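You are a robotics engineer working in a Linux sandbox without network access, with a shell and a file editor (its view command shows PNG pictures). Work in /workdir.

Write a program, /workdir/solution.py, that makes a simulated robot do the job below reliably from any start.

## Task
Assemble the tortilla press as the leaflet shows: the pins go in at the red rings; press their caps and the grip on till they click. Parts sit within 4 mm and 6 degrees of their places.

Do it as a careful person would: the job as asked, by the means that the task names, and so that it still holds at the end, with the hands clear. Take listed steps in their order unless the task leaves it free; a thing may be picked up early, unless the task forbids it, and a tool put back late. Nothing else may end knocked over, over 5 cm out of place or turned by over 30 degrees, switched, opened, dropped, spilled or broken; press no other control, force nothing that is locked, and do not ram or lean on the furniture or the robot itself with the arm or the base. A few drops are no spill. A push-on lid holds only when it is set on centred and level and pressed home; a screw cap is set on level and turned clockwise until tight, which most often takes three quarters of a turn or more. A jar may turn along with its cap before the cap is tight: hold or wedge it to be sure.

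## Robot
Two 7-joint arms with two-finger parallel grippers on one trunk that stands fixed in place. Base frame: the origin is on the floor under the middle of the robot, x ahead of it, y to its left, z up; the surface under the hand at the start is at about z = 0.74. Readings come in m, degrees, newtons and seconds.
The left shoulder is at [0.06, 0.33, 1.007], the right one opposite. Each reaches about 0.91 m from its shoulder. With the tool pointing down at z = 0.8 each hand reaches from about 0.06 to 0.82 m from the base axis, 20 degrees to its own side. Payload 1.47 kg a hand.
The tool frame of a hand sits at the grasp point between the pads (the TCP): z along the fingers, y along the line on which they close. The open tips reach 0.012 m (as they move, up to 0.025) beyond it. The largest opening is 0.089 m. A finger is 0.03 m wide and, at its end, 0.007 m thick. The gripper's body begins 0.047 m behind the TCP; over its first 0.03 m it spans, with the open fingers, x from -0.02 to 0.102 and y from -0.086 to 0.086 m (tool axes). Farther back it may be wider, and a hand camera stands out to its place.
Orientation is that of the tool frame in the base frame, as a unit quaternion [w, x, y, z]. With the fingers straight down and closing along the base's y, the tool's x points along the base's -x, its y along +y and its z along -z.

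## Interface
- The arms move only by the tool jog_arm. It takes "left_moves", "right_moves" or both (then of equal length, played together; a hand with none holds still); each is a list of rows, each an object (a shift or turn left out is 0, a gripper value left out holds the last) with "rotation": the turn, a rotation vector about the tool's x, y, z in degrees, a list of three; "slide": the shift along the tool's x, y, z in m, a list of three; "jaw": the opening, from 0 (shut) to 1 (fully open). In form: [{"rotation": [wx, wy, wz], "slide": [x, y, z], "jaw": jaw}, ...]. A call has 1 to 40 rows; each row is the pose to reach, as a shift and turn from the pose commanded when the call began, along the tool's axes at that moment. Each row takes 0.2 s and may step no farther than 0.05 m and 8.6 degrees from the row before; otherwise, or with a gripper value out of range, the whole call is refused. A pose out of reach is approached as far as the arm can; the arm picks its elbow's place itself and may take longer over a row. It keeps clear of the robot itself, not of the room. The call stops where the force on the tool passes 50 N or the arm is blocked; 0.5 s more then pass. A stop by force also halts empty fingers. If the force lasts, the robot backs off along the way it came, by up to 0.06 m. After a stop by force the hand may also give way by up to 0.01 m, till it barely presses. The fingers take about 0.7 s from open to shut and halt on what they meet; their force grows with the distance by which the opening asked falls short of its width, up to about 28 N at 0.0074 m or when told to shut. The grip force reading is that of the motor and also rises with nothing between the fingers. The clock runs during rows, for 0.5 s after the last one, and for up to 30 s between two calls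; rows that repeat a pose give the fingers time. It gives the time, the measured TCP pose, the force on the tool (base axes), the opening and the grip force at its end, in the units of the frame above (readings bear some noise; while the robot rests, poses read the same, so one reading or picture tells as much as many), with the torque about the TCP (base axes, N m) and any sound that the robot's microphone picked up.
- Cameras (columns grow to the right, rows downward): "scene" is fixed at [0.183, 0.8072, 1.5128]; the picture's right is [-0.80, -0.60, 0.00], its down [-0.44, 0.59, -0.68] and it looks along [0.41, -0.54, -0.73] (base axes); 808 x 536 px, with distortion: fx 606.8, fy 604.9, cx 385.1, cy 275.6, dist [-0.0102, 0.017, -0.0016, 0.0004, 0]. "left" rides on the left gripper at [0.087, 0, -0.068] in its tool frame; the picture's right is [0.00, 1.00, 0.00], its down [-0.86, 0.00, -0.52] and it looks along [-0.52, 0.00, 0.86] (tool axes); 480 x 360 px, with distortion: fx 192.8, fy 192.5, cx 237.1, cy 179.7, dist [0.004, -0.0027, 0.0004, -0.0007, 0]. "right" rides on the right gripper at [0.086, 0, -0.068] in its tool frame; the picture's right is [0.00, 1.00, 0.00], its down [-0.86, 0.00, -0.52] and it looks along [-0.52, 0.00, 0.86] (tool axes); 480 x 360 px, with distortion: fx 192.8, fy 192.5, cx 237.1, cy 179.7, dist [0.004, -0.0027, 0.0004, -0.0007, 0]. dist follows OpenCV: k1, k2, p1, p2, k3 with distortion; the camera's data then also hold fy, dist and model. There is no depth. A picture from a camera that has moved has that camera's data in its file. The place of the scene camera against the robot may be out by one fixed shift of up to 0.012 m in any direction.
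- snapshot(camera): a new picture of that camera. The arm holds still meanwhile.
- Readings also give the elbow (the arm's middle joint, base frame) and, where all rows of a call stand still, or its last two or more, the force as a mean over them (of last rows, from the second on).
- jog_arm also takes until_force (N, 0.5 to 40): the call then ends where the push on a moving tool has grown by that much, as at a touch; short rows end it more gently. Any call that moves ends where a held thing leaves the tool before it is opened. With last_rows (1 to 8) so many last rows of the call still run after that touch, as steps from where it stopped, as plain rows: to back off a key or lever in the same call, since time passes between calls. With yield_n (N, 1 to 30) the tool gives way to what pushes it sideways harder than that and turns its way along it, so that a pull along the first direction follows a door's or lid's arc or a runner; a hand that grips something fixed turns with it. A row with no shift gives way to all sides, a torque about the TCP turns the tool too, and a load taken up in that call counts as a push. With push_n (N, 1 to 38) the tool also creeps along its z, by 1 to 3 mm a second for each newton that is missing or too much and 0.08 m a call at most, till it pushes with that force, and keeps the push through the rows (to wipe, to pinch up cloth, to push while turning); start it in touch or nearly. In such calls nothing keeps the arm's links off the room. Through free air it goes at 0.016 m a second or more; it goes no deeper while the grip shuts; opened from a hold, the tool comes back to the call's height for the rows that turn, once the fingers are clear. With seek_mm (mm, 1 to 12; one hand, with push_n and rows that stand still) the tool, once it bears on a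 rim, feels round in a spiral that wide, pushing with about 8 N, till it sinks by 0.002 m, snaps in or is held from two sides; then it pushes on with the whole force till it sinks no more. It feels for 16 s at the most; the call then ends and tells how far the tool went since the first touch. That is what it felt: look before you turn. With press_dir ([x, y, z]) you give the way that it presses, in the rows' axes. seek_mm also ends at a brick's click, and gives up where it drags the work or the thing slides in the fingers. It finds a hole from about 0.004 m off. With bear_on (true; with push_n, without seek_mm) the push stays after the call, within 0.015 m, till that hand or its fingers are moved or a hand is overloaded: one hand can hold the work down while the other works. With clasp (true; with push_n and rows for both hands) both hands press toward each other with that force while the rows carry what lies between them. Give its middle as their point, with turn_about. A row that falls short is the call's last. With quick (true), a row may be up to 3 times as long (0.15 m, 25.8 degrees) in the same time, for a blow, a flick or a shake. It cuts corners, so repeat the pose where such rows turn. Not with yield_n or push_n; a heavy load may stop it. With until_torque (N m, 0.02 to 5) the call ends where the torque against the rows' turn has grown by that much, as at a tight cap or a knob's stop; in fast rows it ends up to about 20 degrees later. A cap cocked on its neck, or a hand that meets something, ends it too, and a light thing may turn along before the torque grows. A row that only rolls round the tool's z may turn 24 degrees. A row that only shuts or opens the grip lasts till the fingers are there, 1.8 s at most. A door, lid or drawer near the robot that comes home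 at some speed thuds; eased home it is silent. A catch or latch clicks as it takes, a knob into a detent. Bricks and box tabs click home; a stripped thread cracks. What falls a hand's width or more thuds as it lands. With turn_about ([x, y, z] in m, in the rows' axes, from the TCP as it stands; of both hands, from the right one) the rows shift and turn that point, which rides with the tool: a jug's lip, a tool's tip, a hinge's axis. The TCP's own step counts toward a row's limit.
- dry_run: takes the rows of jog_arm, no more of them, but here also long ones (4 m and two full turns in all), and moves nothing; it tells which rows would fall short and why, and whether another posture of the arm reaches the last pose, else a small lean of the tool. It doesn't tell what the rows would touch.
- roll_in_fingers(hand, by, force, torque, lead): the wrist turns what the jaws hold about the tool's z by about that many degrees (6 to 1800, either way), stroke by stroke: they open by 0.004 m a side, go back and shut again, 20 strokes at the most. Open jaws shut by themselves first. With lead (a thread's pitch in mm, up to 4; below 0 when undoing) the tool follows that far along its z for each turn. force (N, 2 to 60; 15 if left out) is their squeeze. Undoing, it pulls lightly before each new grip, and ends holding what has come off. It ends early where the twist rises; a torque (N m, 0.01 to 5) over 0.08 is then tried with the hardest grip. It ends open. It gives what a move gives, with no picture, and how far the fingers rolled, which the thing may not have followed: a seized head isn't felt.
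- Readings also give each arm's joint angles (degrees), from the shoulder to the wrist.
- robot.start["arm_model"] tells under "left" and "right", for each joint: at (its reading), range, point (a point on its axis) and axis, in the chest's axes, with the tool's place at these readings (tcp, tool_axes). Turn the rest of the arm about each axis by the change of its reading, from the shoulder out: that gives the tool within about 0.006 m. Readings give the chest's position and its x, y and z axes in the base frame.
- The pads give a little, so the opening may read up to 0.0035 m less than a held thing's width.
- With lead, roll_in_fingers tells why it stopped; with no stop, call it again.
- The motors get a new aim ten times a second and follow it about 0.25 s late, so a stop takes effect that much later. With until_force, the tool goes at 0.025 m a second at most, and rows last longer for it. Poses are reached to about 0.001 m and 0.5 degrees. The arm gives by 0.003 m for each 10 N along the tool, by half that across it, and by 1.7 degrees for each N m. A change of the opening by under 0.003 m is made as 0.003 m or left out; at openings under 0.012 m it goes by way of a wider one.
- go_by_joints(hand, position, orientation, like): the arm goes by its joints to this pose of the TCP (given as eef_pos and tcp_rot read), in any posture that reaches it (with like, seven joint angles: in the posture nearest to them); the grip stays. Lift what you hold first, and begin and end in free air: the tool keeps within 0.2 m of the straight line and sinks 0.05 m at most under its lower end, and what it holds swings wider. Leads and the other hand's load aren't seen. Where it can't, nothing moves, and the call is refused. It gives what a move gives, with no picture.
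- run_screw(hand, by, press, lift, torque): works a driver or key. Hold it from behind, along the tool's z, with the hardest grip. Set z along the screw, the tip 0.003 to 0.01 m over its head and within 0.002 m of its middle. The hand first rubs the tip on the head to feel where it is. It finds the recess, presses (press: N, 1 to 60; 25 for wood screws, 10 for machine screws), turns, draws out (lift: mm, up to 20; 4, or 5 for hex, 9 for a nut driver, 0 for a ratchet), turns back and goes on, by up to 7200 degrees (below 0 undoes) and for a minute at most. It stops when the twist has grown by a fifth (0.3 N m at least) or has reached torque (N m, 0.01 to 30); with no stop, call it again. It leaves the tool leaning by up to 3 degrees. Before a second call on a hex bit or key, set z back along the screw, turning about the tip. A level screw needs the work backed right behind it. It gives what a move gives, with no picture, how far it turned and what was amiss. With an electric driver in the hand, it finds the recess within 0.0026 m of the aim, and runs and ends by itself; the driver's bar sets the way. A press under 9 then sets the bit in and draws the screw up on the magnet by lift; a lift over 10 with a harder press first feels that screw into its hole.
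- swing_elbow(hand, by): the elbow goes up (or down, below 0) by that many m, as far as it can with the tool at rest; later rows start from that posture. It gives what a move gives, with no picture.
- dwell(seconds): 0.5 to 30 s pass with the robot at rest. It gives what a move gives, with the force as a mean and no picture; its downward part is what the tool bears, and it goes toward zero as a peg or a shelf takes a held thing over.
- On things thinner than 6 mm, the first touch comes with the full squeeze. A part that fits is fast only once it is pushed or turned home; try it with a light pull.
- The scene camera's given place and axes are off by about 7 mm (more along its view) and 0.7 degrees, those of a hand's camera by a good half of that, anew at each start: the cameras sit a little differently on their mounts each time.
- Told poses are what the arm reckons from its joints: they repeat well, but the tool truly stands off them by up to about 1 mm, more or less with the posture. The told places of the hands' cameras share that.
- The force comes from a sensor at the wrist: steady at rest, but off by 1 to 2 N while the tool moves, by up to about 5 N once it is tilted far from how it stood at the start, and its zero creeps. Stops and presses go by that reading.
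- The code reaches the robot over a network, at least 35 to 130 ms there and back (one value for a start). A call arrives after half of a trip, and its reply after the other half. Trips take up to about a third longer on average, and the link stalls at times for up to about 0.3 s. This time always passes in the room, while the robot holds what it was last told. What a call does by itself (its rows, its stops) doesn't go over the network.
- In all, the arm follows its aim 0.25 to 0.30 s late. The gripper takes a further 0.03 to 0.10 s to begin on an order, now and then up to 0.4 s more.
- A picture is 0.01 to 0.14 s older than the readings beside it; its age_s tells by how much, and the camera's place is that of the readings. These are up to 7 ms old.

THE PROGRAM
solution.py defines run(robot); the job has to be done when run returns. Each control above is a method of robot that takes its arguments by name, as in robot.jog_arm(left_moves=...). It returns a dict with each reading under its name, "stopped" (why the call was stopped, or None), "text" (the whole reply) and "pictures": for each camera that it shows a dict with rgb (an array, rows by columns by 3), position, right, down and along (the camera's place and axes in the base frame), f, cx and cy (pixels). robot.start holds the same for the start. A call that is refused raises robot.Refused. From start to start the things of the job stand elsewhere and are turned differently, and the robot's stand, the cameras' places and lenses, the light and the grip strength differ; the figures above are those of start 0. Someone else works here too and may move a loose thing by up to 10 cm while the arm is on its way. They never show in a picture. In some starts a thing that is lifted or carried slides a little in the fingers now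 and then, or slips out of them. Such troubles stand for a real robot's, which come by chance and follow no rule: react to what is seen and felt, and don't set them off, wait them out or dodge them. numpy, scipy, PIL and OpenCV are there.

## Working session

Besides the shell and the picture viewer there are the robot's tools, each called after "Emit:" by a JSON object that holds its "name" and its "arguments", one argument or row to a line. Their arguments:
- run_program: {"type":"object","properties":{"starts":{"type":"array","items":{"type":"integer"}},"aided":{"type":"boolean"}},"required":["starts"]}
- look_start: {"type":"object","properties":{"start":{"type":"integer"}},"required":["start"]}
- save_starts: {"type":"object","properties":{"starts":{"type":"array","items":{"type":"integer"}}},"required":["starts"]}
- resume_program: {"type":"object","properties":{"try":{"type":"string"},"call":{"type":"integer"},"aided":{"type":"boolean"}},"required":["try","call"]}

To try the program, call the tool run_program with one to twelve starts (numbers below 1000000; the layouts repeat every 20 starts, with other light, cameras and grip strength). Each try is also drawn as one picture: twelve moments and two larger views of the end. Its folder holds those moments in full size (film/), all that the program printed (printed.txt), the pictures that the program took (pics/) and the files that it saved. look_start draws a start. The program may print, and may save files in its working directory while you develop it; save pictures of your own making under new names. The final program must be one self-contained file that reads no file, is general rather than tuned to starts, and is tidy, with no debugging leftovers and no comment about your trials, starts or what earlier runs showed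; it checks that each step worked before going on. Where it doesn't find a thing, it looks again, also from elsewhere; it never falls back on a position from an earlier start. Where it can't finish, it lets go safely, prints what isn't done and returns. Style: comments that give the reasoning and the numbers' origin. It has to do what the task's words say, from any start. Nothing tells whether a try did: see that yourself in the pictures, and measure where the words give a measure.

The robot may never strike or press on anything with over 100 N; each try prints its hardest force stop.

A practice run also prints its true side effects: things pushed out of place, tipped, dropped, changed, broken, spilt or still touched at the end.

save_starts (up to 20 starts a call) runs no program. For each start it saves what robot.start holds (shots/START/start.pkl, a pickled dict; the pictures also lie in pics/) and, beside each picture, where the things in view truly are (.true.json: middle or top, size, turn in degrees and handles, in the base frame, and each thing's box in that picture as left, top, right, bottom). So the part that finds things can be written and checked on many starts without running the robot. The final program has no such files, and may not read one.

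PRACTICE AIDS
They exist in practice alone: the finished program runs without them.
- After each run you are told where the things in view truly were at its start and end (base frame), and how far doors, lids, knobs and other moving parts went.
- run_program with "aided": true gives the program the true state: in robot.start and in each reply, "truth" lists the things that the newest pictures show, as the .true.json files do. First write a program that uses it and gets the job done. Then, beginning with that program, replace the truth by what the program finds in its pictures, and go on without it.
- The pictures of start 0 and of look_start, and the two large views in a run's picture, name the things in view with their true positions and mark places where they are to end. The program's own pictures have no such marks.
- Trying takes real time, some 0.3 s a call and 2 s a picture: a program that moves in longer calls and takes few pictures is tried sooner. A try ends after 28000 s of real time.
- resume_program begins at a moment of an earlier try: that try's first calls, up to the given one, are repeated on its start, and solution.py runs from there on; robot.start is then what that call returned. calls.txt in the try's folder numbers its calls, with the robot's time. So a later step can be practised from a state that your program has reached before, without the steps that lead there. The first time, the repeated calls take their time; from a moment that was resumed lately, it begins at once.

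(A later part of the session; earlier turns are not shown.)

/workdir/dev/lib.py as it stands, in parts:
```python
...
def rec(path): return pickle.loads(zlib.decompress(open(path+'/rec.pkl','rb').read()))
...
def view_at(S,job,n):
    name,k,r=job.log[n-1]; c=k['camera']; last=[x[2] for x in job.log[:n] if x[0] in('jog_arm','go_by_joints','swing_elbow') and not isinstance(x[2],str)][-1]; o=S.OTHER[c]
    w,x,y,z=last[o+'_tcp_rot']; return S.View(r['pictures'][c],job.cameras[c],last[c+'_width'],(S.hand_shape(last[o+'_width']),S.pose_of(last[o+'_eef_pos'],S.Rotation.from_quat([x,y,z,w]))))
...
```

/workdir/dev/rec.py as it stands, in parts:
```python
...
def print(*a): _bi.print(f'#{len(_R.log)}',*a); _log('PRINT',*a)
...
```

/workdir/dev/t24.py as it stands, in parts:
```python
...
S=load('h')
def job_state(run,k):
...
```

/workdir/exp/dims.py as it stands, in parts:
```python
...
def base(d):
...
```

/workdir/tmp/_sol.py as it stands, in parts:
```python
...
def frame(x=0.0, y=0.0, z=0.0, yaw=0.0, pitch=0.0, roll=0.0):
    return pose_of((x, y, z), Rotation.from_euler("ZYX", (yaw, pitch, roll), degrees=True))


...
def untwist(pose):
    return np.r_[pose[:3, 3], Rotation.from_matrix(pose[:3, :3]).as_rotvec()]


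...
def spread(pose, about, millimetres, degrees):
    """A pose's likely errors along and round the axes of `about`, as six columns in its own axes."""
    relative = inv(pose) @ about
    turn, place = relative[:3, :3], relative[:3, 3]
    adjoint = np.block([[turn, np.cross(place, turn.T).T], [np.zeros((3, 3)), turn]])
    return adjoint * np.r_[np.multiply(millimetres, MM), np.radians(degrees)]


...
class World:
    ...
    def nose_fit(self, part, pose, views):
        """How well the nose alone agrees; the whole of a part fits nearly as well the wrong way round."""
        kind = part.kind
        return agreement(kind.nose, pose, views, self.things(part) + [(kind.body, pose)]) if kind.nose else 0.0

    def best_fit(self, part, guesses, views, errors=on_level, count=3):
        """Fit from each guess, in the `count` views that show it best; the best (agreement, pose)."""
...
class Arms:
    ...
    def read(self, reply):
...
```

```bash
cd /workdir && ls runs | tail -20; cat dev/lg.sh; cat dev/lib.py; ls runs/017* | head -40
```

```text
015_start72
015_start73
015_start74
015_start75
015_start76
015_start77
015_start78
015_start79
016_start58
016_start60
016_start61
016_start70
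016_start74
016_start76
017_start60
017_start62
017_start65
017_start67
017_start69
017_start74
#!/bin/bash
# lg.sh dir from_pattern [lines] [width]
sed -n "/$2/,\$p" runs/$1/log.txt | grep -v "go_by" | sed 's/stopped in row \([0-9]*\) ([a-z]* hand): the force on the tool changed by as much as was asked.*/TOUCH \1/; s/ el\[.*\] *$//; s/, /,/g; s/   */ /g' | head -${3:-80} | cut -c1-${4:-150}
import sys,glob,pickle,json,os,time
ns={}
def load(upto='z'):
    src=''.join(open(f).read() for f in sorted(glob.glob('/workdir/src/*.py')) if os.path.basename(f)[0]<=upto)
    open('/workdir/tmp/_sol.py','w').write(src); sys.path.insert(0,'/workdir/tmp')
    import _sol; return _sol
def truth(i):
    th={}
    for c in('scene','left','right'):
        for t in json.load(open(f'/workdir/shots/{i%20}/pics/000_{c}.true.json'))['things']: th[t['name'],tuple(t['centre'])]=t
    return list(th.values())
import numpy as np, cv2
def overlay(S,view,things,scale=3,extra=()):
    im=cv2.resize(np.clip(view.image,0,255).astype(np.uint8)[...,::-1],None,fx=scale,fy=scale,interpolation=cv2.INTER_CUBIC)
    for k,(sh,T) in enumerate(things):
        i=S.visible_edges(view,sh,T,[t for j,t in enumerate(things) if j!=k])
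        for u in view.pixels(S.carry(T,sh.points[i])): cv2.circle(im,tuple(((u+.5)*scale-.5).round().astype(int)),1,(255,255,0),-1)
    for sh,T in extra:
        for u in view.pixels(S.carry(T,sh.points)): cv2.circle(im,tuple(((u+.5)*scale-.5).round().astype(int)),1,(255,0,255),-1)
    return im
NAMES={'base':'press base','lid':'press lid','lever':'press lever','grip':'lever grip','pin':'hinge pin','cap':'end cap','pin rest':'pin rest'}
CENTRE={'lid':(0,.02,0),'lever':(0,.014,0),'pin':(.05,0,0)}; YAW={'pin':180,'cap':-99,'grip':-90}
def true_pose(S,name,t):
    z={'pin':.7603,'cap':.7505,'grip':.7525}.get(name,.74)
    return S.frame(*t['centre'][:2],z,t['yaw']+YAW.get(name,0))@S.frame(*-np.array(CENTRE.get(name,(0,0,0))))
def errors(S,w,i):
    out=[]
    for p in w.parts+[w.rest]:
        if p.pose is None: out.append(f'{p.name}:MISSING'); continue
        T=min((true_pose(S,p.name,t) for t in truth(i) if t['name']==NAMES[p.name]),key=lambda T:np.linalg.norm(T[:3,3]-p.pose[:3,3]))
        d=np.linalg.norm(T[:3,3]-p.pose[:3,3])*1000; a=S.wrap(S.heading(p.pose[:,0])-S.heading(T[:,0]))
        if p.name in('cap','grip','pin rest'): a=(a+90)%180-90
        out.append(f'{p.name[-4:]}:{d:.1f}/{a:.0f}'+('!!' if d>5 or abs(a)>(8 if p.name!='cap' else 99) else ''))
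    return ' '.join(out)
import zlib
def rec(path): return pickle.loads(zlib.decompress(open(path+'/rec.pkl','rb').read()))
class _Stop(BaseException): pass
class Fake:
    """Replays a run's replies; after `upto` calls it stops, or (free) pretends that moves succeed."""
    class Refused(Exception): pass
    def __init__(s,start,log,upto): s.start,s.log,s.upto,s.n=start,log,upto,0
    def __getattr__(s,name):
        def call(**k):
            if s.n>=s.upto or s.log[s.n][0]!=name: raise _Stop(name)
            s.n+=1; r=s.log[s.n-1][2]
            if isinstance(r,str): raise s.Refused(r)
            return r
        return call
def job_at(S,run,upto):
    """The state of a run after so many calls, as a job of the present code."""
    cache=f'/workdir/tmp/job_{run}_{upto}.pkl'; start,log=rec('/workdir/runs/'+run)
    if not os.path.exists(cache):
        src=open(f'/workdir/runs/{run}/solution.py').read().split('# ---- development recorder')[0]; ns={'print':lambda *a:None}; exec(src,ns)
        full=open(f'/workdir/runs/{run}/solution.py').read()
        if '_pick=Handler.pick' in full: exec(full[full.index('_pick=Handler.pick'):],ns)
        jobs=[]; init=ns['Assembly'].__init__
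        def keep(self,robot): jobs.append(self); init(self,robot)
        ns['Assembly'].__init__=keep; f=Fake(start,log,upto)
        try: ns['run'](f)
        except _Stop: pass
        j=jobs[0]; w=j.world; assert f.n==upto,f.n
        pickle.dump(dict(parts=[{k:v for k,v in vars(p).items() if k not in('kind','shape')} for p in w.parts+[w.rest]],mounted=[w.parts.index(p) for p in w.mounted],cams={h:(c.offset,c.wood) for h,c in j.cameras.items()},
             room=[(sh.solids,T) for sh,T in w.room],inland=w.inland,bare=w.bare,arms={k:v for k,v in vars(j.arms).items() if k!='robot'},busy=j.busy),open(cache,'wb'))
    st=pickle.load(open(cache,'rb')); job=S.Assembly(Fake(start,log,0)); w=job.world
    for p,d in zip(w.parts+[w.rest],st['parts']): vars(p).update(d)
    w.mounted=[w.parts[k] for k in st['mounted']]; vars(job.arms).update(st['arms']); job.busy=st['busy']
    for h,(o,wd) in st['cams'].items(): job.cameras[h].offset,job.cameras[h].wood=o,wd
    w.room=[(S.Shape(s,spacing=0.02 if k==2 else 1),T) for k,(s,T) in enumerate(st['room'])]; w.inland,w.bare=st['inland'],st['bare']; job.log=log
    return job
def view_at(S,job,n):
    name,k,r=job.log[n-1]; c=k['camera']; last=[x[2] for x in job.log[:n] if x[0] in('jog_arm','go_by_joints','swing_elbow') and not isinstance(x[2],str)][-1]; o=S.OTHER[c]
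    w,x,y,z=last[o+'_tcp_rot']; return S.View(r['pictures'][c],job.cameras[c],last[c+'_width'],(S.hand_shape(last[o+'_width']),S.pose_of(last[o+'_eef_pos'],S.Rotation.from_quat([x,y,z,w]))))
def dd(S,T):
    sp,l=S.spin_and_lean(T); return f'{(T[:3,3]*1000).round().astype(int).tolist()} {sp:.0f}/{np.linalg.norm(l):.0f}'
def tp(S,s,o): w,x,y,z=s[o+'_tcp_rot']; return S.pose_of(s[o+'_eef_pos'],S.Rotation.from_quat([x,y,z,w]))
def surveyed(S,run):
    """The survey of a recorded run, redone by the present code."""
    cache=f'/workdir/tmp/sv_{run}.pkl'
    if not os.path.exists(cache):
        s,log=rec('/workdir/runs/'+run); shots=[]; last=s
        for n,k,rr in log:
            if n in('jog_arm','go_by_joints') and not isinstance(rr,str): last=rr
            if n=='snapshot' and len(shots)<6: shots.append((k['camera'],rr['pictures'][k['camera']],tp(S,last,S.OTHER[k['camera']])))
        pickle.dump((s,shots),open(cache,'wb'))
    s,shots=pickle.load(open(cache,'rb'))
    class R: start=s
    job=S.Assembly(R); views=[S.View(p,job.cameras[c],.089,(S.hand_shape(.089),T)) for c,p,T in shots]
    job.sweep=lambda:views; job.locate=lambda p:None; job.survey(); return job,views
def cached(S,run):
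    """(job with the cached survey result, views)"""
    s,shots=pickle.load(open(f'/workdir/tmp/sv_{run}.pkl','rb')); res=pickle.load(open(f'/workdir/tmp/svres_{run}.pkl','rb'))
    class R: start=s
    job=S.Assembly(R); w=job.world
    for h in S.SIDE: job.cameras[h].offset,job.cameras[h].wood=res['cams'][h]
    for p,T in zip(w.parts+[w.rest],res['poses']): p.pose=T
    return job,[S.View(p,job.cameras[c],.089,(S.hand_shape(.089),T)) for c,p,T in shots]
def true_way(S,p,i):
    T=min((true_pose(S,p.name,t) for t in truth(i) if t['name']==NAMES[p.name]),key=lambda T:np.linalg.norm(T[:3,3]-p.pose[:3,3]))
    return p.pose@S.frame(yaw=90*round(S.heading((np.linalg.inv(p.pose)@T)[:,0])/90))
RUNS=lambda:sorted(os.path.basename(f)[6:-4] for f in glob.glob('/workdir/tmp/svres_*.pkl'))
def shots_after(run,tag):
    """Call numbers of the snapshots that follow a log line starting with tag, up to the next capital tag."""
    out=[]; on=False
    for l in open(f'/workdir/runs/{run}/log.txt'):
        if l.strip().startswith(tag): on=True
        elif l.strip()[:3].isupper() and l.strip()[0].isalpha(): on=False
        elif on and ' snap ' in l: out.append(int(l.split()[1]))
    return out
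def view_in(S,run,n,_c={}):
    if _c.get('run')!=run: _c.update(run=run,log=rec('/workdir/runs/'+run)[1],st=pickle.load(open(f'/workdir/runs/{run}/state0.pkl','rb')),fits=pickle.load(open(f'/workdir/runs/{run}/fits.pkl','rb')))
    log=_c['log']; c=log[n-1][1]['camera']; cam=S.Camera(); cam.offset,cam.wood=_c['st']['cams'][c]
    last=[x[2] for x in log[:n] if x[0] in('jog_arm','go_by_joints','swing_elbow') and not isinstance(x[2],str)][-1]; o=S.OTHER[c]
    return S.View(log[n-1][2]['pictures'][c],cam,last[c+'_width'],(S.hand_shape(last[o+'_width']),tp(S,last,o))),[f for f in _c['fits'] if f[0]==n]
runs/017_start60:
calls.txt
film
film.png
fits.pkl
log.txt
pics
printed.txt
rec.pkl
solution.py
state0.pkl
state1.pkl
state3.pkl

runs/017_start62:
calls.txt
film
film.png
fits.pkl
log.txt
pics
printed.txt
rec.pkl
solution.py
state0.pkl
state1.pkl
state3.pkl

runs/017_start65:
calls.txt
film
film.png
fits.pkl
log.txt
pics
printed.txt
rec.pkl
solution.py
state0.pkl
state1.pkl
```

```bash
cd /workdir && cat src/f_planner.py
```

```text
# ---------------------------------------------------------------------------------------- planning

SPARE, RELEASE = 9 * MM, 5 * MM  # the jaws open this much wider than a part, to take it and to leave it
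MARGIN = 1.5 * MM  # the least clearance: the told poses and the fits are each good to about 1 mm
HALF_HOVER, HOVER = frame(z=-20 * MM), frame(z=-45 * MM)  # the latter has the grasp point in mid-picture
LEAD_IN = 23 * MM  # fingertips that are to bear on a face start this far from it
CRUISE = BENCH + 0.135  # what travels stays 24 mm over the tall posts, wherever they may have been put


class Seat:
    """A part's place in the press: `home` in the frame of the `anchor`, the part that takes it.

    stops:    the distances from home, in mm, at which the part halts for a look on its way in
    nearly:   from how far short of home the fingertips can push it the rest of the way
    landmark: for a part that goes in level, the thing that it meets first
    faces:    its outer face and, for a push fit, the one that the other hand must back, each as
              (part, pose in the press frame with x pointing inward, half its height)
    """

    def __init__(self, name, part, anchor, home, stops, nearly=3, landmark=None, faces=()):
        self.name, self.part, self.anchor, self.home = name, part, anchor, home
        self.stops, self.nearly, self.landmark, self.faces = np.array(stops) * MM, nearly * MM, landmark, faces
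        self.axial, self.snaps, self.clicked = landmark is not None, len(faces) == 2, False
        self.tries, self.checked = 0, False

    @property
    def done(self):
        """A push fit clicks only at home; for the rest, 3 mm leave a margin to the task's 4."""
        return self.clicked if self.snaps else self.misfit()[0] < 3 * MM

    @property
    def way(self):
        return (self.anchor.pose @ self.home)[:3, 0] if self.axial else -UP

    def target(self, short=0.0):
        """The part's pose `short` of home; a round part keeps the roll that it has."""
        pose = self.anchor.pose @ self.home
        if self.axial:
            turn = inv(pose) @ self.part.pose
            pose = pose @ frame(roll=np.degrees(np.arctan2(turn[2, 1] - turn[1, 2], turn[1, 1] + turn[2, 2])))
        return shifted(pose, -short * self.way)

    def misfit(self):
        """How far the part is short of home, how far it is off its line, and by what angle."""
        short = (self.target()[:3, 3] - self.part.pose[:3, 3]) @ self.way
        return (short, *apart(self.target(short), self.part.pose))


class Goal:
    """Where a part is to go: a stack of equally good poses, and the straight run into them.

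    sight: a point in the part's frame that the hand's camera must see
    props: the poses, with their costs, in which the other hand could back the push
    """

    def __init__(self, poses, run_in, sight=None, props=None):
        self.poses, self.run_in, self.sight, self.props = poses, run_in, sight, props


@lru_cache(maxsize=None)
def grasps_of(kind):
    """All directions from which a kind of part can be pinched, 15 degrees apart.

    Returns a typical tool pose for each, and for each the width and the poses and costs of its
    offsets: along the faces, and with the fingertips up to 12 mm past their middle, or a little short.
    """
    typical, options = [], []
    for pinch, tilt, flip in itertools.product(kind.pinches, range(0, 360, 15), (0, 180)):
        turn, tip = frame(pitch=tilt) @ frame(yaw=flip), tip_reach(pinch.width)
        offsets = box(pinch.slides, (0,), range(-6, 13, 2))
        poses = shifted(np.tile(turn, (len(offsets), 1, 1)),
                        offsets * (1, 0, 0) + (offsets[:, 2:] - tip) * turn[:3, 2])
        face = carry(inv(poses), pinch.face)
        covered = ((np.abs(face[..., 0]) < PAD_HALF_WIDTH * MM) & (face[..., 2] < tip)).mean(1)
        covered = np.minimum(covered / pinch.most_covered, 1)
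        costs = 3 * (1 - covered) ** 2 + 10 * np.abs(face[..., 0].mean(1)) + 15 * (12 * MM - offsets[:, 2])
        typical.append(pinch.pose @ turn @ frame(z=6 * MM - tip))
        options.append((pinch.width, pinch.pose @ poses, np.where(covered > 0.35, costs, np.inf)))
    return np.array(typical), options


@lru_cache(maxsize=None)
def fingertip_poses(half_height):
    """Poses of the shut hand that bear on an upright face at the origin and push along x, and costs.

    Leaning forward, the front edge of the tips meets the middle of the face. Leaning back, the
    fingers hook over its upper edge, which is less sure but reaches farther.
    """
    poses, costs = [], []
    for tilt, roll, flip in itertools.product((-30, -15, 15, 30, 45), range(-45, 46, 15), (1, -1)):
        contact, overlap = (0, 0) if tilt > 0 else (half_height * MM, (half_height + 4) * MM)
        poses.append(frame(roll=roll) @ frame(z=contact, pitch=-tilt) @ FINGERS_DOWN
                     @ frame(PAD_HALF_WIDTH * MM, 0, overlap - tip_reach(0), yaw=90 - 90 * flip))
        costs.append(0.4 * (tilt < 0) + 0.2 * (flip < 0))
    return np.array(poses), np.array(costs)


def tightness(gaps):
    """A cost for small clearances."""
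    return np.where(gaps < MARGIN, np.inf, 0.6 * ramp(gaps, 6 * MM, MARGIN) ** 2)


def crowding(hand, tools, other_tools):
    """A cost for how near the two arms come to each other, and for crossing them."""
    points, others = limb(hand, tools), limb(OTHER[hand], other_tools)
    least = norm(points[..., None, :] - others[..., None, :, :], axis=-1).min((-2, -1))
    crossed = ramp(SIDE[hand] * (others[..., 2, 1] - points[..., 2, 1]), -0.03, 0.1)
    # The links touch when these points are 0.127 m apart.
    return np.where(least < 0.145, np.inf, 2 * ramp(least, 0.25, 0.135) ** 2 + 2 * crossed)


def reaching_over(way):
    """A cost for each hand that pushes this way: an arm from the far side leaves the other no room to watch."""
    return np.array([1.5 * max(0, side * way[1]) for side in SIDE.values()])


class Planner:
    """Chooses hands, grasps and places. Costs are near 0 for what is easy, and 1 or more for what is hard."""

    def __init__(self, world, arms):
        self.world, self.arms = world, arms
        self.first_station = None

    def effort(self, hand, tools):
        """The strain of working at these poses, and of coming down to them from the cruising height."""
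        costs = np.full(tools.shape[:-2], np.inf)
        steep = tools[..., 2, 2] < -0.5
        above = tools[steep] @ HOVER
        above[:, 2, 3] = np.maximum(above[:, 2, 3], CRUISE + 0.03)
        costs[steep] = np.maximum(self.arms.strain(hand, tools[steep]), self.arms.strain(hand, above))
        return costs

    def props(self, seat, face, short=0.0):
        """The clear poses in which shut fingertips can push a face home from `short` of it, and their costs."""
        _, pose, half_height = face
        pose = self.world.base.pose @ pose
        poses, costs = fingertip_poses(half_height)
        obstacles = self.world.obstacles(*(part for part, _, _ in seat.faces))
        gaps = [min(gap(hand_shape(0), pose @ frame(-back) @ tips, obstacles, 0.01)
                    for back in (0, short, short + LEAD_IN)) for tips in poses]
        return pose @ poses, costs + tightness(np.array(gaps))

    def prop_costs(self, hand, props, other_tools):
        poses, costs = props
        return costs + self.effort(hand, poses) + crowding(hand, poses, other_tools[..., None, :, :])

    def tip_costs(self, front, back=None):
        """A table over the hand at the front face, its poses there, and the other hand's at the back."""
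        costs = np.array([front[1] + self.effort(hand, front[0]) for hand in SIDE])
        if back is None:
            return costs
        return costs[..., None] + [self.prop_costs(OTHER[hand], back, front[0]) for hand in SIDE]

    def goal_for(self, seat):
        home, run_in = seat.anchor.pose @ seat.home, -seat.way * seat.stops[0]
        if not seat.axial:
            return Goal(home[None], run_in)
        # A pin or a cap may lie on any of its eight flats, so every roll about its axis is tried.
        poses = np.array([home @ frame(roll=roll) for roll in range(0, 360, 15)])
        ahead = np.array([seat.part.shape.high[0] + 10 * MM, 0, 0])
        return Goal(poses, run_in, ahead, self.props(seat, seat.faces[1]) if seat.snaps else None)

    def goal_costs(self, goal, grasps):
        """A table over hands, the goal's poses and the grasps."""
        tools = goal.poses[:, None] @ grasps
        costs = np.array([np.maximum(self.effort(hand, tools), self.effort(hand, shifted(tools, goal.run_in)))
                          for hand in SIDE])
        costs += reaching_over(-unit(goal.run_in))[:, None, None]
        if goal.sight is not None:
            _, down, along = carry(inv(grasps @ TOLD_MOUNT), goal.sight[None])[:, 0].T
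            costs[..., (down > 0.6 * along) | (down < -0.75 * along)] = np.inf
        if goal.props is not None:
            for table, hand in zip(costs, SIDE):
                able = np.isfinite(table)
                table[able] += self.prop_costs(OTHER[hand], goal.props, tools[able]).min(-1, initial=np.inf)
        return costs

    def transfer(self, part, start, goal, limit=np.inf):
        """The best way to take a part from `start` to a goal: its cost, and (hand, grasp, width, end).

        A part that is already held keeps its hand and grasp.
        """
        obstacles = self.world.obstacles(part, *self.world.riders(part, start))
        if part.hand:
            typical, options = part.grasp[None], [(part.width, part.grasp[None], np.zeros(1))]
            taking = np.array([[0 if hand == part.hand else np.inf] for hand in SIDE])
        else:
            typical, options = grasps_of(part.kind)
            taking = np.array([self.effort(hand, start @ typical) for hand in SIDE])

        def leaving(width, pose):
            """Tests, as (hand's shape, part's pose, way back, obstacles), for the open hand's way to or from it."""
            around = obstacles + [(rider.shape, at) for rider, at in self.world.riders(part, pose).items()]
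            return [(hand_shape(width), pose, back, around) for back in (np.eye(4), HALF_HOVER, HOVER)]

        def best_offset(direction, tests):
            width, grasps, costs = options[direction]
            tests = tests + [(hand_shape(width + 14 * MM), np.eye(4), np.eye(4), [(part.shape, np.eye(4))])]
            tests += [] if part.hand else leaving(width + SPARE, start)
            hoped = np.where(np.isfinite(costs), 0.0, np.inf)
            for shape, pose, back, things in tests:
                able = np.isfinite(hoped)
                hoped[able] = np.maximum(hoped[able], tightness(corner_gaps(shape, pose @ grasps[able] @ back, things)))

            def exactly(k):
                least = min(gap(shape, pose @ grasps[k] @ back, things, 0.006) for shape, pose, back, things in tests)
                return tightness(least) - hoped[k], grasps[k]

            return cheapest(costs + hoped, exactly, slack=0.2)

        @lru_cache(maxsize=None)
        def can_take(direction):
            return best_offset(direction, [])[1] is not None

        def outcome(side, end, direction):
            if not can_take(direction):
                return np.inf, None
            width, end = options[direction][0], goal.poses[end]
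            run_in = [(hand_shape(width), shifted(end, k * goal.run_in), np.eye(4), obstacles) for k in (0, 0.5, 1)]
            # To let go the hand needs no margin, since a light touch does no harm then.
            cost, grasp = best_offset(direction, run_in + leaving(width + RELEASE - 2 * MARGIN, end))
            return cost, (list(SIDE)[side], grasp, width, end)

        return cheapest(taking[:, None] + self.goal_costs(goal, typical), outcome, limit, slack=0.6)

    def free_poses(self, part, tilt=0.0):
        """Poses in which a part can be laid on bare bench, with room for the fingers round it."""
        lying = frame(pitch=tilt) @ part.kind.outlines[0][0][0]
        height = BENCH - carry(lying, part.shape.corners)[:, 2].min()
        poses = np.array([frame(0, 0, height, yaw) @ lying for yaw in range(0, 360, 30)])
        places = PLAN[::12, ::12][self.world.bare[::12, ::12] > 0.03]
        poses = np.vstack([shifted(poses, (x, y, 0)) for x, y in places] or [poses[:0]])
        points = carry(poses, np.vstack([part.shape.corners, part.kind.inside]))
        free = (read_plan(self.world.inland, points) > 0.04) & (read_plan(self.world.bare, points) > 0.01)
        poses, things = poses[free.all(1)], self.world.things(part)
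        poses = poses[corner_gaps(part.shape, poses, things, 0.03) >= 0.03]
        # A long part could still lie right across a small one.
        edges = np.vstack([carry(pose, shape.points[::4]) for shape, pose in things])
        return poses[part.shape.near(carry(inv(poses), edges), 0.03).min(-1) >= 0.03]

    def into_open(self, part):
        """A transfer to a free place near by, or None.

        The hand cannot lean far enough to lay an upended part flat: tipped 12 degrees past its balance, it falls over.
        """
        length, _, height = part.shape.high - part.shape.low
        toppling = part.upended and not part.hand
        stages = self.free_poses(part, toppling * np.sign(part.pose[2, 0]) * (12 - heading(np.array([height, length]))))
        stages = stages[np.argsort(norm(stages[:, :3, 3] - part.pose[:3, 3], axis=1))[:360]]
        if part in self.world.caps:
            stages = np.vstack([stages @ frame(roll=roll) for roll in (0, 45, 90, 135)])
        return self.transfer(part, part.pose, Goal(stages, 0.03 * UP))[1]

    def first_leg(self, part, goal):
        """The transfer to make now, or None if the part is hemmed in, and whether it ends at the goal.

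        A stop on the bench lets the other hand take over, or the same one take the part another way.
        """
        if part.upended:
            return self.into_open(part), False
        direct, plan = self.transfer(part, part.pose, goal)
        detour = 1.5  # the cost put on handling a part twice
        if direct > detour + 1.5 and (goal.sight is not None or plan is None):
            typical, stages = grasps_of(part.kind)[0], self.free_poses(part)
            there = np.array([self.effort(hand, stages[:, None] @ typical) for hand in SIDE])
            taking = np.array([self.effort(hand, part.pose @ typical) for hand in SIDE])
            legs = [(there + ends[:, None]).min((0, 2)) for ends in (taking, self.goal_costs(goal, typical).min(1))]
            tried = itertools.count()

            def both_legs(k):
                if next(tried) > 25:
                    return np.inf, None
                first, leg = self.transfer(part, part.pose, Goal(stages[k][None], 0.03 * UP), legs[0][k] + 2)
                second, onward = self.transfer(part, stages[k], goal, legs[1][k] + 2)
                return (first + second - legs[0][k] - legs[1][k] if leg and onward else np.inf), leg

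            way = norm(stages[:, :3, 3] - part.pose[:3, 3], axis=1)
            leg = cheapest(legs[0] + legs[1] + way + detour, both_legs, direct - 0.6, slack=1.5)[1]
            if leg:
                return leg, False
        if plan:
            return plan, True
        if gap(part.shape, part.pose, self.world.things(part)) > 0.025:
            raise Setback(f"there is no way to bring the {part.name} to its place")
        return self.into_open(part), False

    def way_out(self, part):
        """How shut fingertips can slide a hemmed-in part into the open: (hand, pose on its top, shift), or None."""
        things = self.world.things(part) + self.world.room[1:]
        corners = carry(part.pose, part.shape.corners)

        def room(shift):
            on_bench = read_plan(self.world.inland, corners + shift).min() > 0.02
            return on_bench * sum(gap(part.shape, shifted(part.pose, share * shift), things) for share in (0.3, 1))

        shift = max([0.04 * frame(yaw=way)[:3, 0] for way in range(0, 360, 30)], key=room)
        if room(shift) < room(0) + 0.005 or corners[:, 2].min() > BENCH + 0.005:
            return None
        top = (*(part.pose @ part.kind.pinches[0].pose)[:2, 3], corners[:, 2].max() + tip_reach(0))
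        tools = np.array([tool_at(top, spin) for spin in range(0, 360, 30)])

        def clear(side, k):
            least = min(gap(hand_shape(0), shifted(tools[k], share * shift), things) for share in (0, 0.5, 1))
            return tightness(least), (list(SIDE)[side], tools[k], shift)

        return cheapest(np.array([self.effort(hand, tools) for hand in SIDE]), clear)[1]

    def step_effort(self, base, seat):
        """How hard it is, with the base at that pose, to hold a pin at home, or both ends of a push fit."""
        def props(face):
            tips, costs = fingertip_poses(face[2])
            tools = base @ face[1] @ tips
            return tools, np.where(corner_gaps(hand_shape(0), tools, self.world.room[1:]) < 0.01, np.inf, costs)

        if seat.snaps:
            return self.tip_costs(*map(props, seat.faces)).min()
        # The hand leans 15 degrees so as to see the pin's tip; rolled by over 30 it would foul the lid.
        home = base @ seat.home
        tools = np.array([home @ frame(roll=roll) @ frame(-0.012, pitch=-15) @ FINGERS_DOWN for roll in (-30, 0, 30)])
        return (self.tip_costs((tools, 0)).min(1) + reaching_over(home[:3, 0])).min()

    def better_station(self, seats, bearable):
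        """A transfer that slides the base to where the hands can work on it, or None if it does well enough."""
        world, base = self.world, self.world.base
        efforts = [self.step_effort(base.pose, seat) for seat in seats]
        if max(efforts) < bearable:
            return None
        self.first_station = base.pose if self.first_station is None else self.first_station
        steps = (-90, -60, -40, -20, 0, 20, 40, 60, 90)
        poses = np.array([shifted(base.pose @ frame(yaw=yaw), shift) for shift in box(steps, steps, (0,))
                          for yaw in range(-20, 21, 10)])
        others = world.things(base, *world.mounted) + world.room[1:]
        poses = poses[(read_plan(world.inland, carry(poses, base.shape.corners)) > 0.015).all(1)
                      & (corner_gaps(base.shape, poses, others, 0.012) >= 0.012)]
        # If at all possible, the base stays within 50 mm and 30 degrees of where it was found.
        distance, angle = np.transpose([apart(self.first_station, pose) for pose in poses] or np.zeros((0, 2)))
        costs = 10 * distance + angle / 40 + 3 * ramp(distance, 0.04, 0.055) + 3 * ramp(angle, 20, 30)

        def outcome(k):
            effort = sum(self.step_effort(poses[k], seat) for seat in seats)
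            if effort + costs[k] > sum(efforts) - 0.5:
                return np.inf, None
            if min(gap(base.shape, between(base.pose, poses[k], share), others) for share in (0.5, 1)) < 0.01:
                return np.inf, None
            plan = self.transfer(base, base.pose, Goal(poses[k][None], np.zeros(3)))[1]
            return (effort if plan else np.inf), plan

        return cheapest(costs, outcome, sum(efforts), slack=0.3 * len(seats))[1]
```

```bash
cd /workdir && grep -n "PRINT\|LOCATE\|FALLEN\|FIND_FRONT\|PICK\|signs\|snap\|fit lever" runs/017_start62/log.txt | sed -n '/DROP/,$p' | cut -c1-150 | head -70
```

```text
171:PRINT DROP lever [562.0, 159.0, 908.0]
172:PRINT lever: the lever slipped out of the fingers
173: LOCATE lever
175:  # 123 snap left
177:  # 126 snap left
181:  # 132 snap right
182:      fit lever 0.36 [0.7, -2.1, 26.1] [-0.7, 178.2, 3.1]
183:  FALLEN False 0.035  
185:  # 135 snap right
186:      fit lever 0.02 [-3.4, 1.4, 0.0] [-0.0, 0.0, -177.1]
187:      fit lever 0.06 [11.7, 5.6, 17.8] [123.9, 7.0, -123.9]
188:      fit lever 0.17 [18.3, -5.1, 17.8] [122.7, 9.4, -122.7]
189:      fit lever 0.12 [-15.7, -9.5, 17.8] [5.7, 89.9, -5.7]
190:      fit lever 0.12 [-6.3, -9.0, 0.0] [-0.0, -0.0, -1.3]
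191:      fit lever 0.05 [-13.6, 0.1, 17.8] [0.9, 90.0, -0.9]
192:      fit lever 0.09 [-25.6, -0.1, 17.8] [-0.5, 90.0, 0.5]
193:      fit lever 0.16 [16.9, -2.1, 17.8] [-125.1, 4.6, 125.1]
195:  # 138 snap right
196:      fit lever 0.15 [3.4, -8.9, -0.0] [0.0, 0.0, 176.0]
197:      fit lever 0.08 [4.8, 0.0, -0.0] [0.0, -0.0, 177.4]
198:      fit lever 0.26 [18.1, 7.9, 17.8] [-125.1, 4.7, 125.1]
199:      fit lever 0.17 [11.4, -0.2, 17.8] [126.6, 1.5, -126.6]
200:      fit lever 0.08 [16.2, 8.1, 17.8] [124.0, 6.9, -124.0]
201:      fit lever 0.02 [-0.9, 1.4, 0.0] [0.0, -0.0, 178.6]
202:      fit lever 0.03 [19.2, -4.0, 17.8] [123.3, 8.2, -123.3]
207:  # 145 snap left
209:  # 148 snap left
211:  # 151 snap left
215:  # 157 snap right
217:  # 160 snap right
219:  # 163 snap right
220:PRINT lever: the lever is not to be found
224:  # 169 snap left
226:  # 172 snap left
228:  # 175 snap left
232:  # 181 snap right
234:  # 184 snap right
236:  # 187 snap right
238: LOCATE lever
240:  # 190 snap right
244:  # 196 snap left
249:  # 203 snap right
250:      fit lever 0.36 [-0.3, 0.1, 0.3] [0.2, 1.0, -0.0]
251:  FALLEN False 0.035  
253:  # 206 snap right
254:      fit lever 0.05 [0.4, 2.5, 0.0] [0.0, -0.0, 179.9]
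255:      fit lever 0.10 [7.7, -1.8, -0.0] [0.0, -0.0, -171.4]
256:      fit lever 0.01 [-0.9, -1.9, 0.0] [0.0, -0.0, -179.9]
257:      fit lever 0.03 [15.2, 4.9, 17.8] [-127.1, 0.4, 127.1]
258:      fit lever 0.14 [-5.9, 0.0, -0.0] [-0.0, -0.0, -178.5]
259:      fit lever 0.24 [-22.4, 1.5, 17.8] [-2.3, 90.0, 2.3]
260:      fit lever 0.02 [-5.6, -1.2, -0.0] [0.0, -0.0, -179.0]
261:      fit lever 0.17 [-3.3, -5.6, -0.0] [-0.0, -0.0, 2.6]
263:  # 209 snap right
264:      fit lever 0.15 [2.9, 11.0, 0.0] [-0.0, 0.0, 7.6]
265:      fit lever 0.25 [-15.6, -1.4, 17.8] [4.6, 89.9, -4.6]
266:      fit lever 0.14 [4.5, 1.4, 0.0] [0.0, 0.0, -5.5]
267:      fit lever 0.16 [13.6, -9.7, 17.8] [127.1, 0.4, -127.1]
268:      fit lever 0.06 [-3.8, 3.0, 0.0] [0.0, -0.0, -177.3]
269:      fit lever 0.13 [5.7, 3.7, 17.8] [-124.3, 6.3, 124.3]
270:      fit lever 0.28 [-8.7, 11.3, -0.0] [0.0, 0.0, -5.4]
271:      fit lever 0.18 [-19.8, 7.6, 17.8] [1.5, 90.0, -1.5]
276:  # 216 snap left
278:  # 219 snap left
280:  # 222 snap left
284:  # 228 snap right
286:  # 231 snap right
288:  # 234 snap right
289:PRINT lever: the lever is not to be found
290: LOCATE lever
```

```bash
cd /workdir && grep -n "PRINT\|LOCATE\|FALLEN\|FIND_FRONT\|PICK\|signs\|snap\|fit lever" runs/017_start69/log.txt | sed -n '/DROP/,$p' | cut -c1-150 | head -110
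```

```text
157:PRINT DROP lever [565.0, 152.0, 907.0]
158:PRINT lever: the lever slipped out of the fingers
159: LOCATE lever
161:  # 122 snap left
163:  # 125 snap left
165:  # 128 snap left
166:      fit lever 0.52 [0.2, -0.1, 0.5] [0.0, -0.0, -0.3]
167:  FALLEN True 0.035 [551.1, 127.8, 839.7] ypr [-87.0, -0.0, -13.0] 0.52
168: FIND_FRONT lever
170:  # 131 snap left
171:      fit lever 0.78 [0.2, -0.4, -0.2] [-0.0, 0.1, -0.2]
172:      fit lever 0.72 [-0.0, 0.0, -0.1] [0.0, -0.0, 0.0]
173:      signs 0.78 0.46
175: PICK lever
177:  # 134 snap left
178:      fit lever 0.73 [-0.1, 0.0, 0.3] [-0.0, -0.0, 0.1]
184:PRINT DROP lever [565.0, 152.0, 905.0]
185:PRINT lever: the lever slipped out of the fingers
186: LOCATE lever
188:  # 143 snap left
190:  # 146 snap left
192:  # 149 snap left
193:      fit lever 0.64 [-1.0, 0.7, -0.5] [0.7, 2.1, 0.0]
194:  FALLEN True 0.035 [564.2, 121.9, 827.6] ypr [-93.0, -10.0, -22.0] 0.64
195: FIND_FRONT lever
197:  # 152 snap left
198:      fit lever 0.65 [-0.3, -0.4, -0.3] [-0.0, 0.1, -0.1]
199:      fit lever 0.60 [0.0, -0.0, -0.1] [-0.0, -0.0, 0.0]
200:      signs 0.65 0.26
202: PICK lever
204:  # 155 snap left
205:      fit lever 0.72 [0.1, 0.0, -0.3] [0.0, -0.0, 0.1]
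211:PRINT DROP lever [560.0, 152.0, 906.0]
212:PRINT lever: the lever slipped out of the fingers
213: LOCATE lever
215:  # 164 snap left
217:  # 167 snap left
219:  # 170 snap left
220:      fit lever 0.51 [-2.1, 0.2, 2.2] [0.2, 4.5, 0.0]
221:  FALLEN True 0.035 [560.0, 148.3, 814.1] ypr [-87.0, -7.0, 1.0] 0.51
222: FIND_FRONT lever
224:  # 173 snap left
225:      fit lever 0.23 [-0.2, -2.8, 0.2] [-0.0, 0.0, -0.3]
226:      fit lever 0.25 [0.1, -0.2, 0.2] [0.0, -0.0, -0.4]
227:      signs 0.0 0.0
228: LOCATE lever
230:  # 176 snap left
232:  # 179 snap left
234:  # 182 snap left
235:      fit lever 0.28 [-0.9, -1.3, -0.5] [-2.9, 0.6, -3.0]
236:  FALLEN False 0.035  
238:  # 185 snap left
239:      fit lever 0.42 [-0.5, -1.1, 0.3] [-0.1, -0.0, -0.8]
241:  # 188 snap left
243:  # 191 snap left
245:  # 194 snap left
246:      fit lever 0.59 [1.8, -1.8, -0.3] [0.0, -4.3, -0.1]
247:  FALLEN True 0.012 [559.2, 151.2, 816.7] ypr [-87.0, -0.0, 0.0] 0.59
248:PRINT lever: the lever is not where it was
250:  # 197 snap left
252:  # 200 snap left
254:  # 203 snap left
258:  # 209 snap right
260:  # 212 snap right
262:  # 215 snap right
264: FIND_FRONT lever
266:  # 218 snap right
267:      fit lever 0.35 [-1.1, 0.5, 0.0] [-0.0, 0.0, -1.1]
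268:      fit lever 0.25 [-0.0, 0.1, -0.0] [0.0, -0.0, -0.1]
269:      signs 0.0 0.0
270: LOCATE lever
272:  # 221 snap right
276:  # 227 snap left
278:  # 230 snap left
279:      fit lever 0.53 [0.2, -0.1, 3.4] [-2.4, -1.5, -0.5]
280:  FALLEN True 0.035 [559.7, 149.5, 815.9] ypr [-87.0, -4.0, 1.0] 0.53
281:PRINT lever: the lever is not where it was
282: FIND_FRONT lever
284:  # 233 snap left
285:      fit lever 0.47 [-0.4, -0.7, 0.1] [-0.0, -0.0, -0.2]
286:      fit lever 0.36 [-0.0, 0.1, 0.1] [0.0, -0.0, -0.0]
287:      signs 0.47 0.34
289: PICK lever
291:  # 236 snap left
292:      fit lever 0.62 [0.4, 0.5, 0.0] [-0.0, 0.0, 0.2]
296:  # 241 snap right
298:      fit lever 0.37 [0.1, -1.1, 1.8] [-0.8, 0.1, -0.3]
299:      fit lever 0.37 [0.2, -1.1, 2.0] [-1.0, 0.1, -0.2]
311:  # 251 snap left
314:      fit lever 0.60 [-1.0, 1.9, -1.0] [-0.4, 0.2, 0.2]
315:      fit lever 0.63 [0.0, 0.0, -0.2] [-0.0, 0.0, 0.0]
316:      fit lever 0.32 [0.0, -0.0, -0.2] [0.0, -0.0, -0.1]
317:      signs 0.63 0.5
319:PRINT RESULT lever seated
322:PRINT calls 254 real 610 cpu 55
```

```bash
cd /workdir && cat > dev/t42.py <<'E'
# the seat as an extra guess for a fallen lever
import sys,re; sys.path.insert(0,'dev')
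from t24 import *
for run in sys.argv[1:]:
    job=job_state(run,3); w=job.world; log=rec('runs/'+run)[1]; job.log=log
    L=open(f'runs/{run}/log.txt').read().split('\n')
    for i,l in enumerate(L):
        if 'LOCATE lever' not in l: continue
        snaps=[]
        for x in L[i+1:]:
            if ' snap ' in x: snaps.append(int(x.split()[1]))
            if 'FALLEN' in x: res=x.strip(); break
        views=[view_at(S,job,n) for n in snaps[:3]]; part=w.lever; part.pose=None
        home=w.base.pose@job.seats[3].home; o=[]
        for g in (home,home@S.frame(yaw=180)):
            fit,pose=w.best_fit(part,[g],views,lambda guess:S.spread(guess,guess,(3,3,3),(4,4,4)))
            o.append(f'{fit:.2f} {(S.untwist(np.linalg.inv(g)@pose)[:3]*1000).round(1).tolist()} nose {w.nose_fit(part,pose,views):.2f}')
        print(run,snaps,o,res[:70],flush=True)
E
python dev/t42.py 017_start62 017_start69 017_start60 017_start74 017_start65 2>&1 | cut -c1-220
```

```text
017_start62 [123, 126, 132] ['0.47 [0.6, 0.1, -1.3] nose 0.32', '0.36 [-0.8, -0.2, -1.3] nose 0.01'] FALLEN False 0.035
017_start62 [190, 196, 203] ['0.42 [1.5, -0.2, -0.3] nose 0.51', '0.32 [-1.9, 0.4, -0.1] nose 0.01'] FALLEN False 0.035
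017_start62 [237, 244, 250] ['0.40 [0.9, 0.1, -0.8] nose 0.48', '0.32 [-1.4, 0.3, -0.3] nose 0.01'] FALLEN True 0.035 [562.0, 172.5, 850.5] ypr [-96.0, 66.0, 0.0] 0.45
017_start69 [122, 125, 128] ['0.18 [-2.2, -0.6, 0.3] nose 0.04', '0.14 [2.1, -0.1, 0.0] nose 0.01'] FALLEN True 0.035 [551.1, 127.8, 839.7] ypr [-87.0, -0.0, -13.0] 0.52
017_start69 [143, 146, 149] ['0.19 [-1.9, 0.4, -0.4] nose 0.18', '0.15 [-0.9, -1.0, -1.0] nose 0.00'] FALLEN True 0.035 [564.2, 121.9, 827.6] ypr [-93.0, -10.0, -22.0] 0.64
017_start69 [164, 167, 170] ['0.35 [1.9, 0.2, 1.2] nose 0.21', '0.30 [-0.7, 0.7, -1.1] nose 0.02'] FALLEN True 0.035 [560.0, 148.3, 814.1] ypr [-87.0, -7.0, 1.0] 0.51
017_start69 [176, 179, 182] ['0.46 [0.9, -0.8, -0.9] nose 0.55', '0.42 [-1.3, 1.4, 0.7] nose 0.01'] FALLEN False 0.035
017_start69 [221, 227, 230] ['0.32 [2.0, -0.6, -0.4] nose 0.37', '0.33 [-3.0, 1.1, -0.0] nose 0.02'] FALLEN True 0.035 [559.7, 149.5, 815.9] ypr [-87.0, -4.0, 1.0] 0.53
017_start60 [139, 142, 145] ['0.18 [-1.1, -0.1, -0.9] nose 0.09', '0.18 [1.1, 0.2, -0.9] nose 0.02'] FALLEN True 0.035 [641.6, 121.0, 786.6] ypr [-99.0, -3.0, 0.0] 0.65
017_start60 [161, 164, 167] ['0.16 [-1.7, -0.2, 0.1] nose 0.05', '0.14 [1.7, -0.8, -0.3] nose 0.04'] FALLEN True 0.035 [573.2, 180.1, 836.5] ypr [-95.0, -2.0, -11.0] 0.57
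017_start60 [182, 185, 188] ['0.21 [0.1, -0.1, 1.4] nose 0.17', '0.24 [1.3, -0.2, 0.4] nose 0.04'] FALLEN True 0.035 [572.1, 181.4, 836.4] ypr [-94.0, -2.0, -11.0] 0.6
017_start74 [147, 150, 153] ['0.08 [1.0, -0.9, -0.9] nose 0.03', '0.12 [-1.0, 0.9, -0.9] nose 0.00'] FALLEN True 0.035 [623.5, 326.6, 757.1] ypr [68.0, 89.0, -7.0] 0.72
Traceback (most recent call last):
  File "/workdir/dev/t42.py", line 17, in <module>
    o.append(f'{fit:.2f} {(S.untwist(np.linalg.inv(g)@pose)[:3]*1000).round(1).tolist()} nose {w.nose_fit(part,pose,views):.2f}')
                                     ~~~~~~~~~~~~~~~~^~~~~
ValueError: matmul: Input operand 1 does not have enough dimensions (has 0, gufunc core with signature (n?,k),(k,m?)->(n?,m?) requires 1)
```

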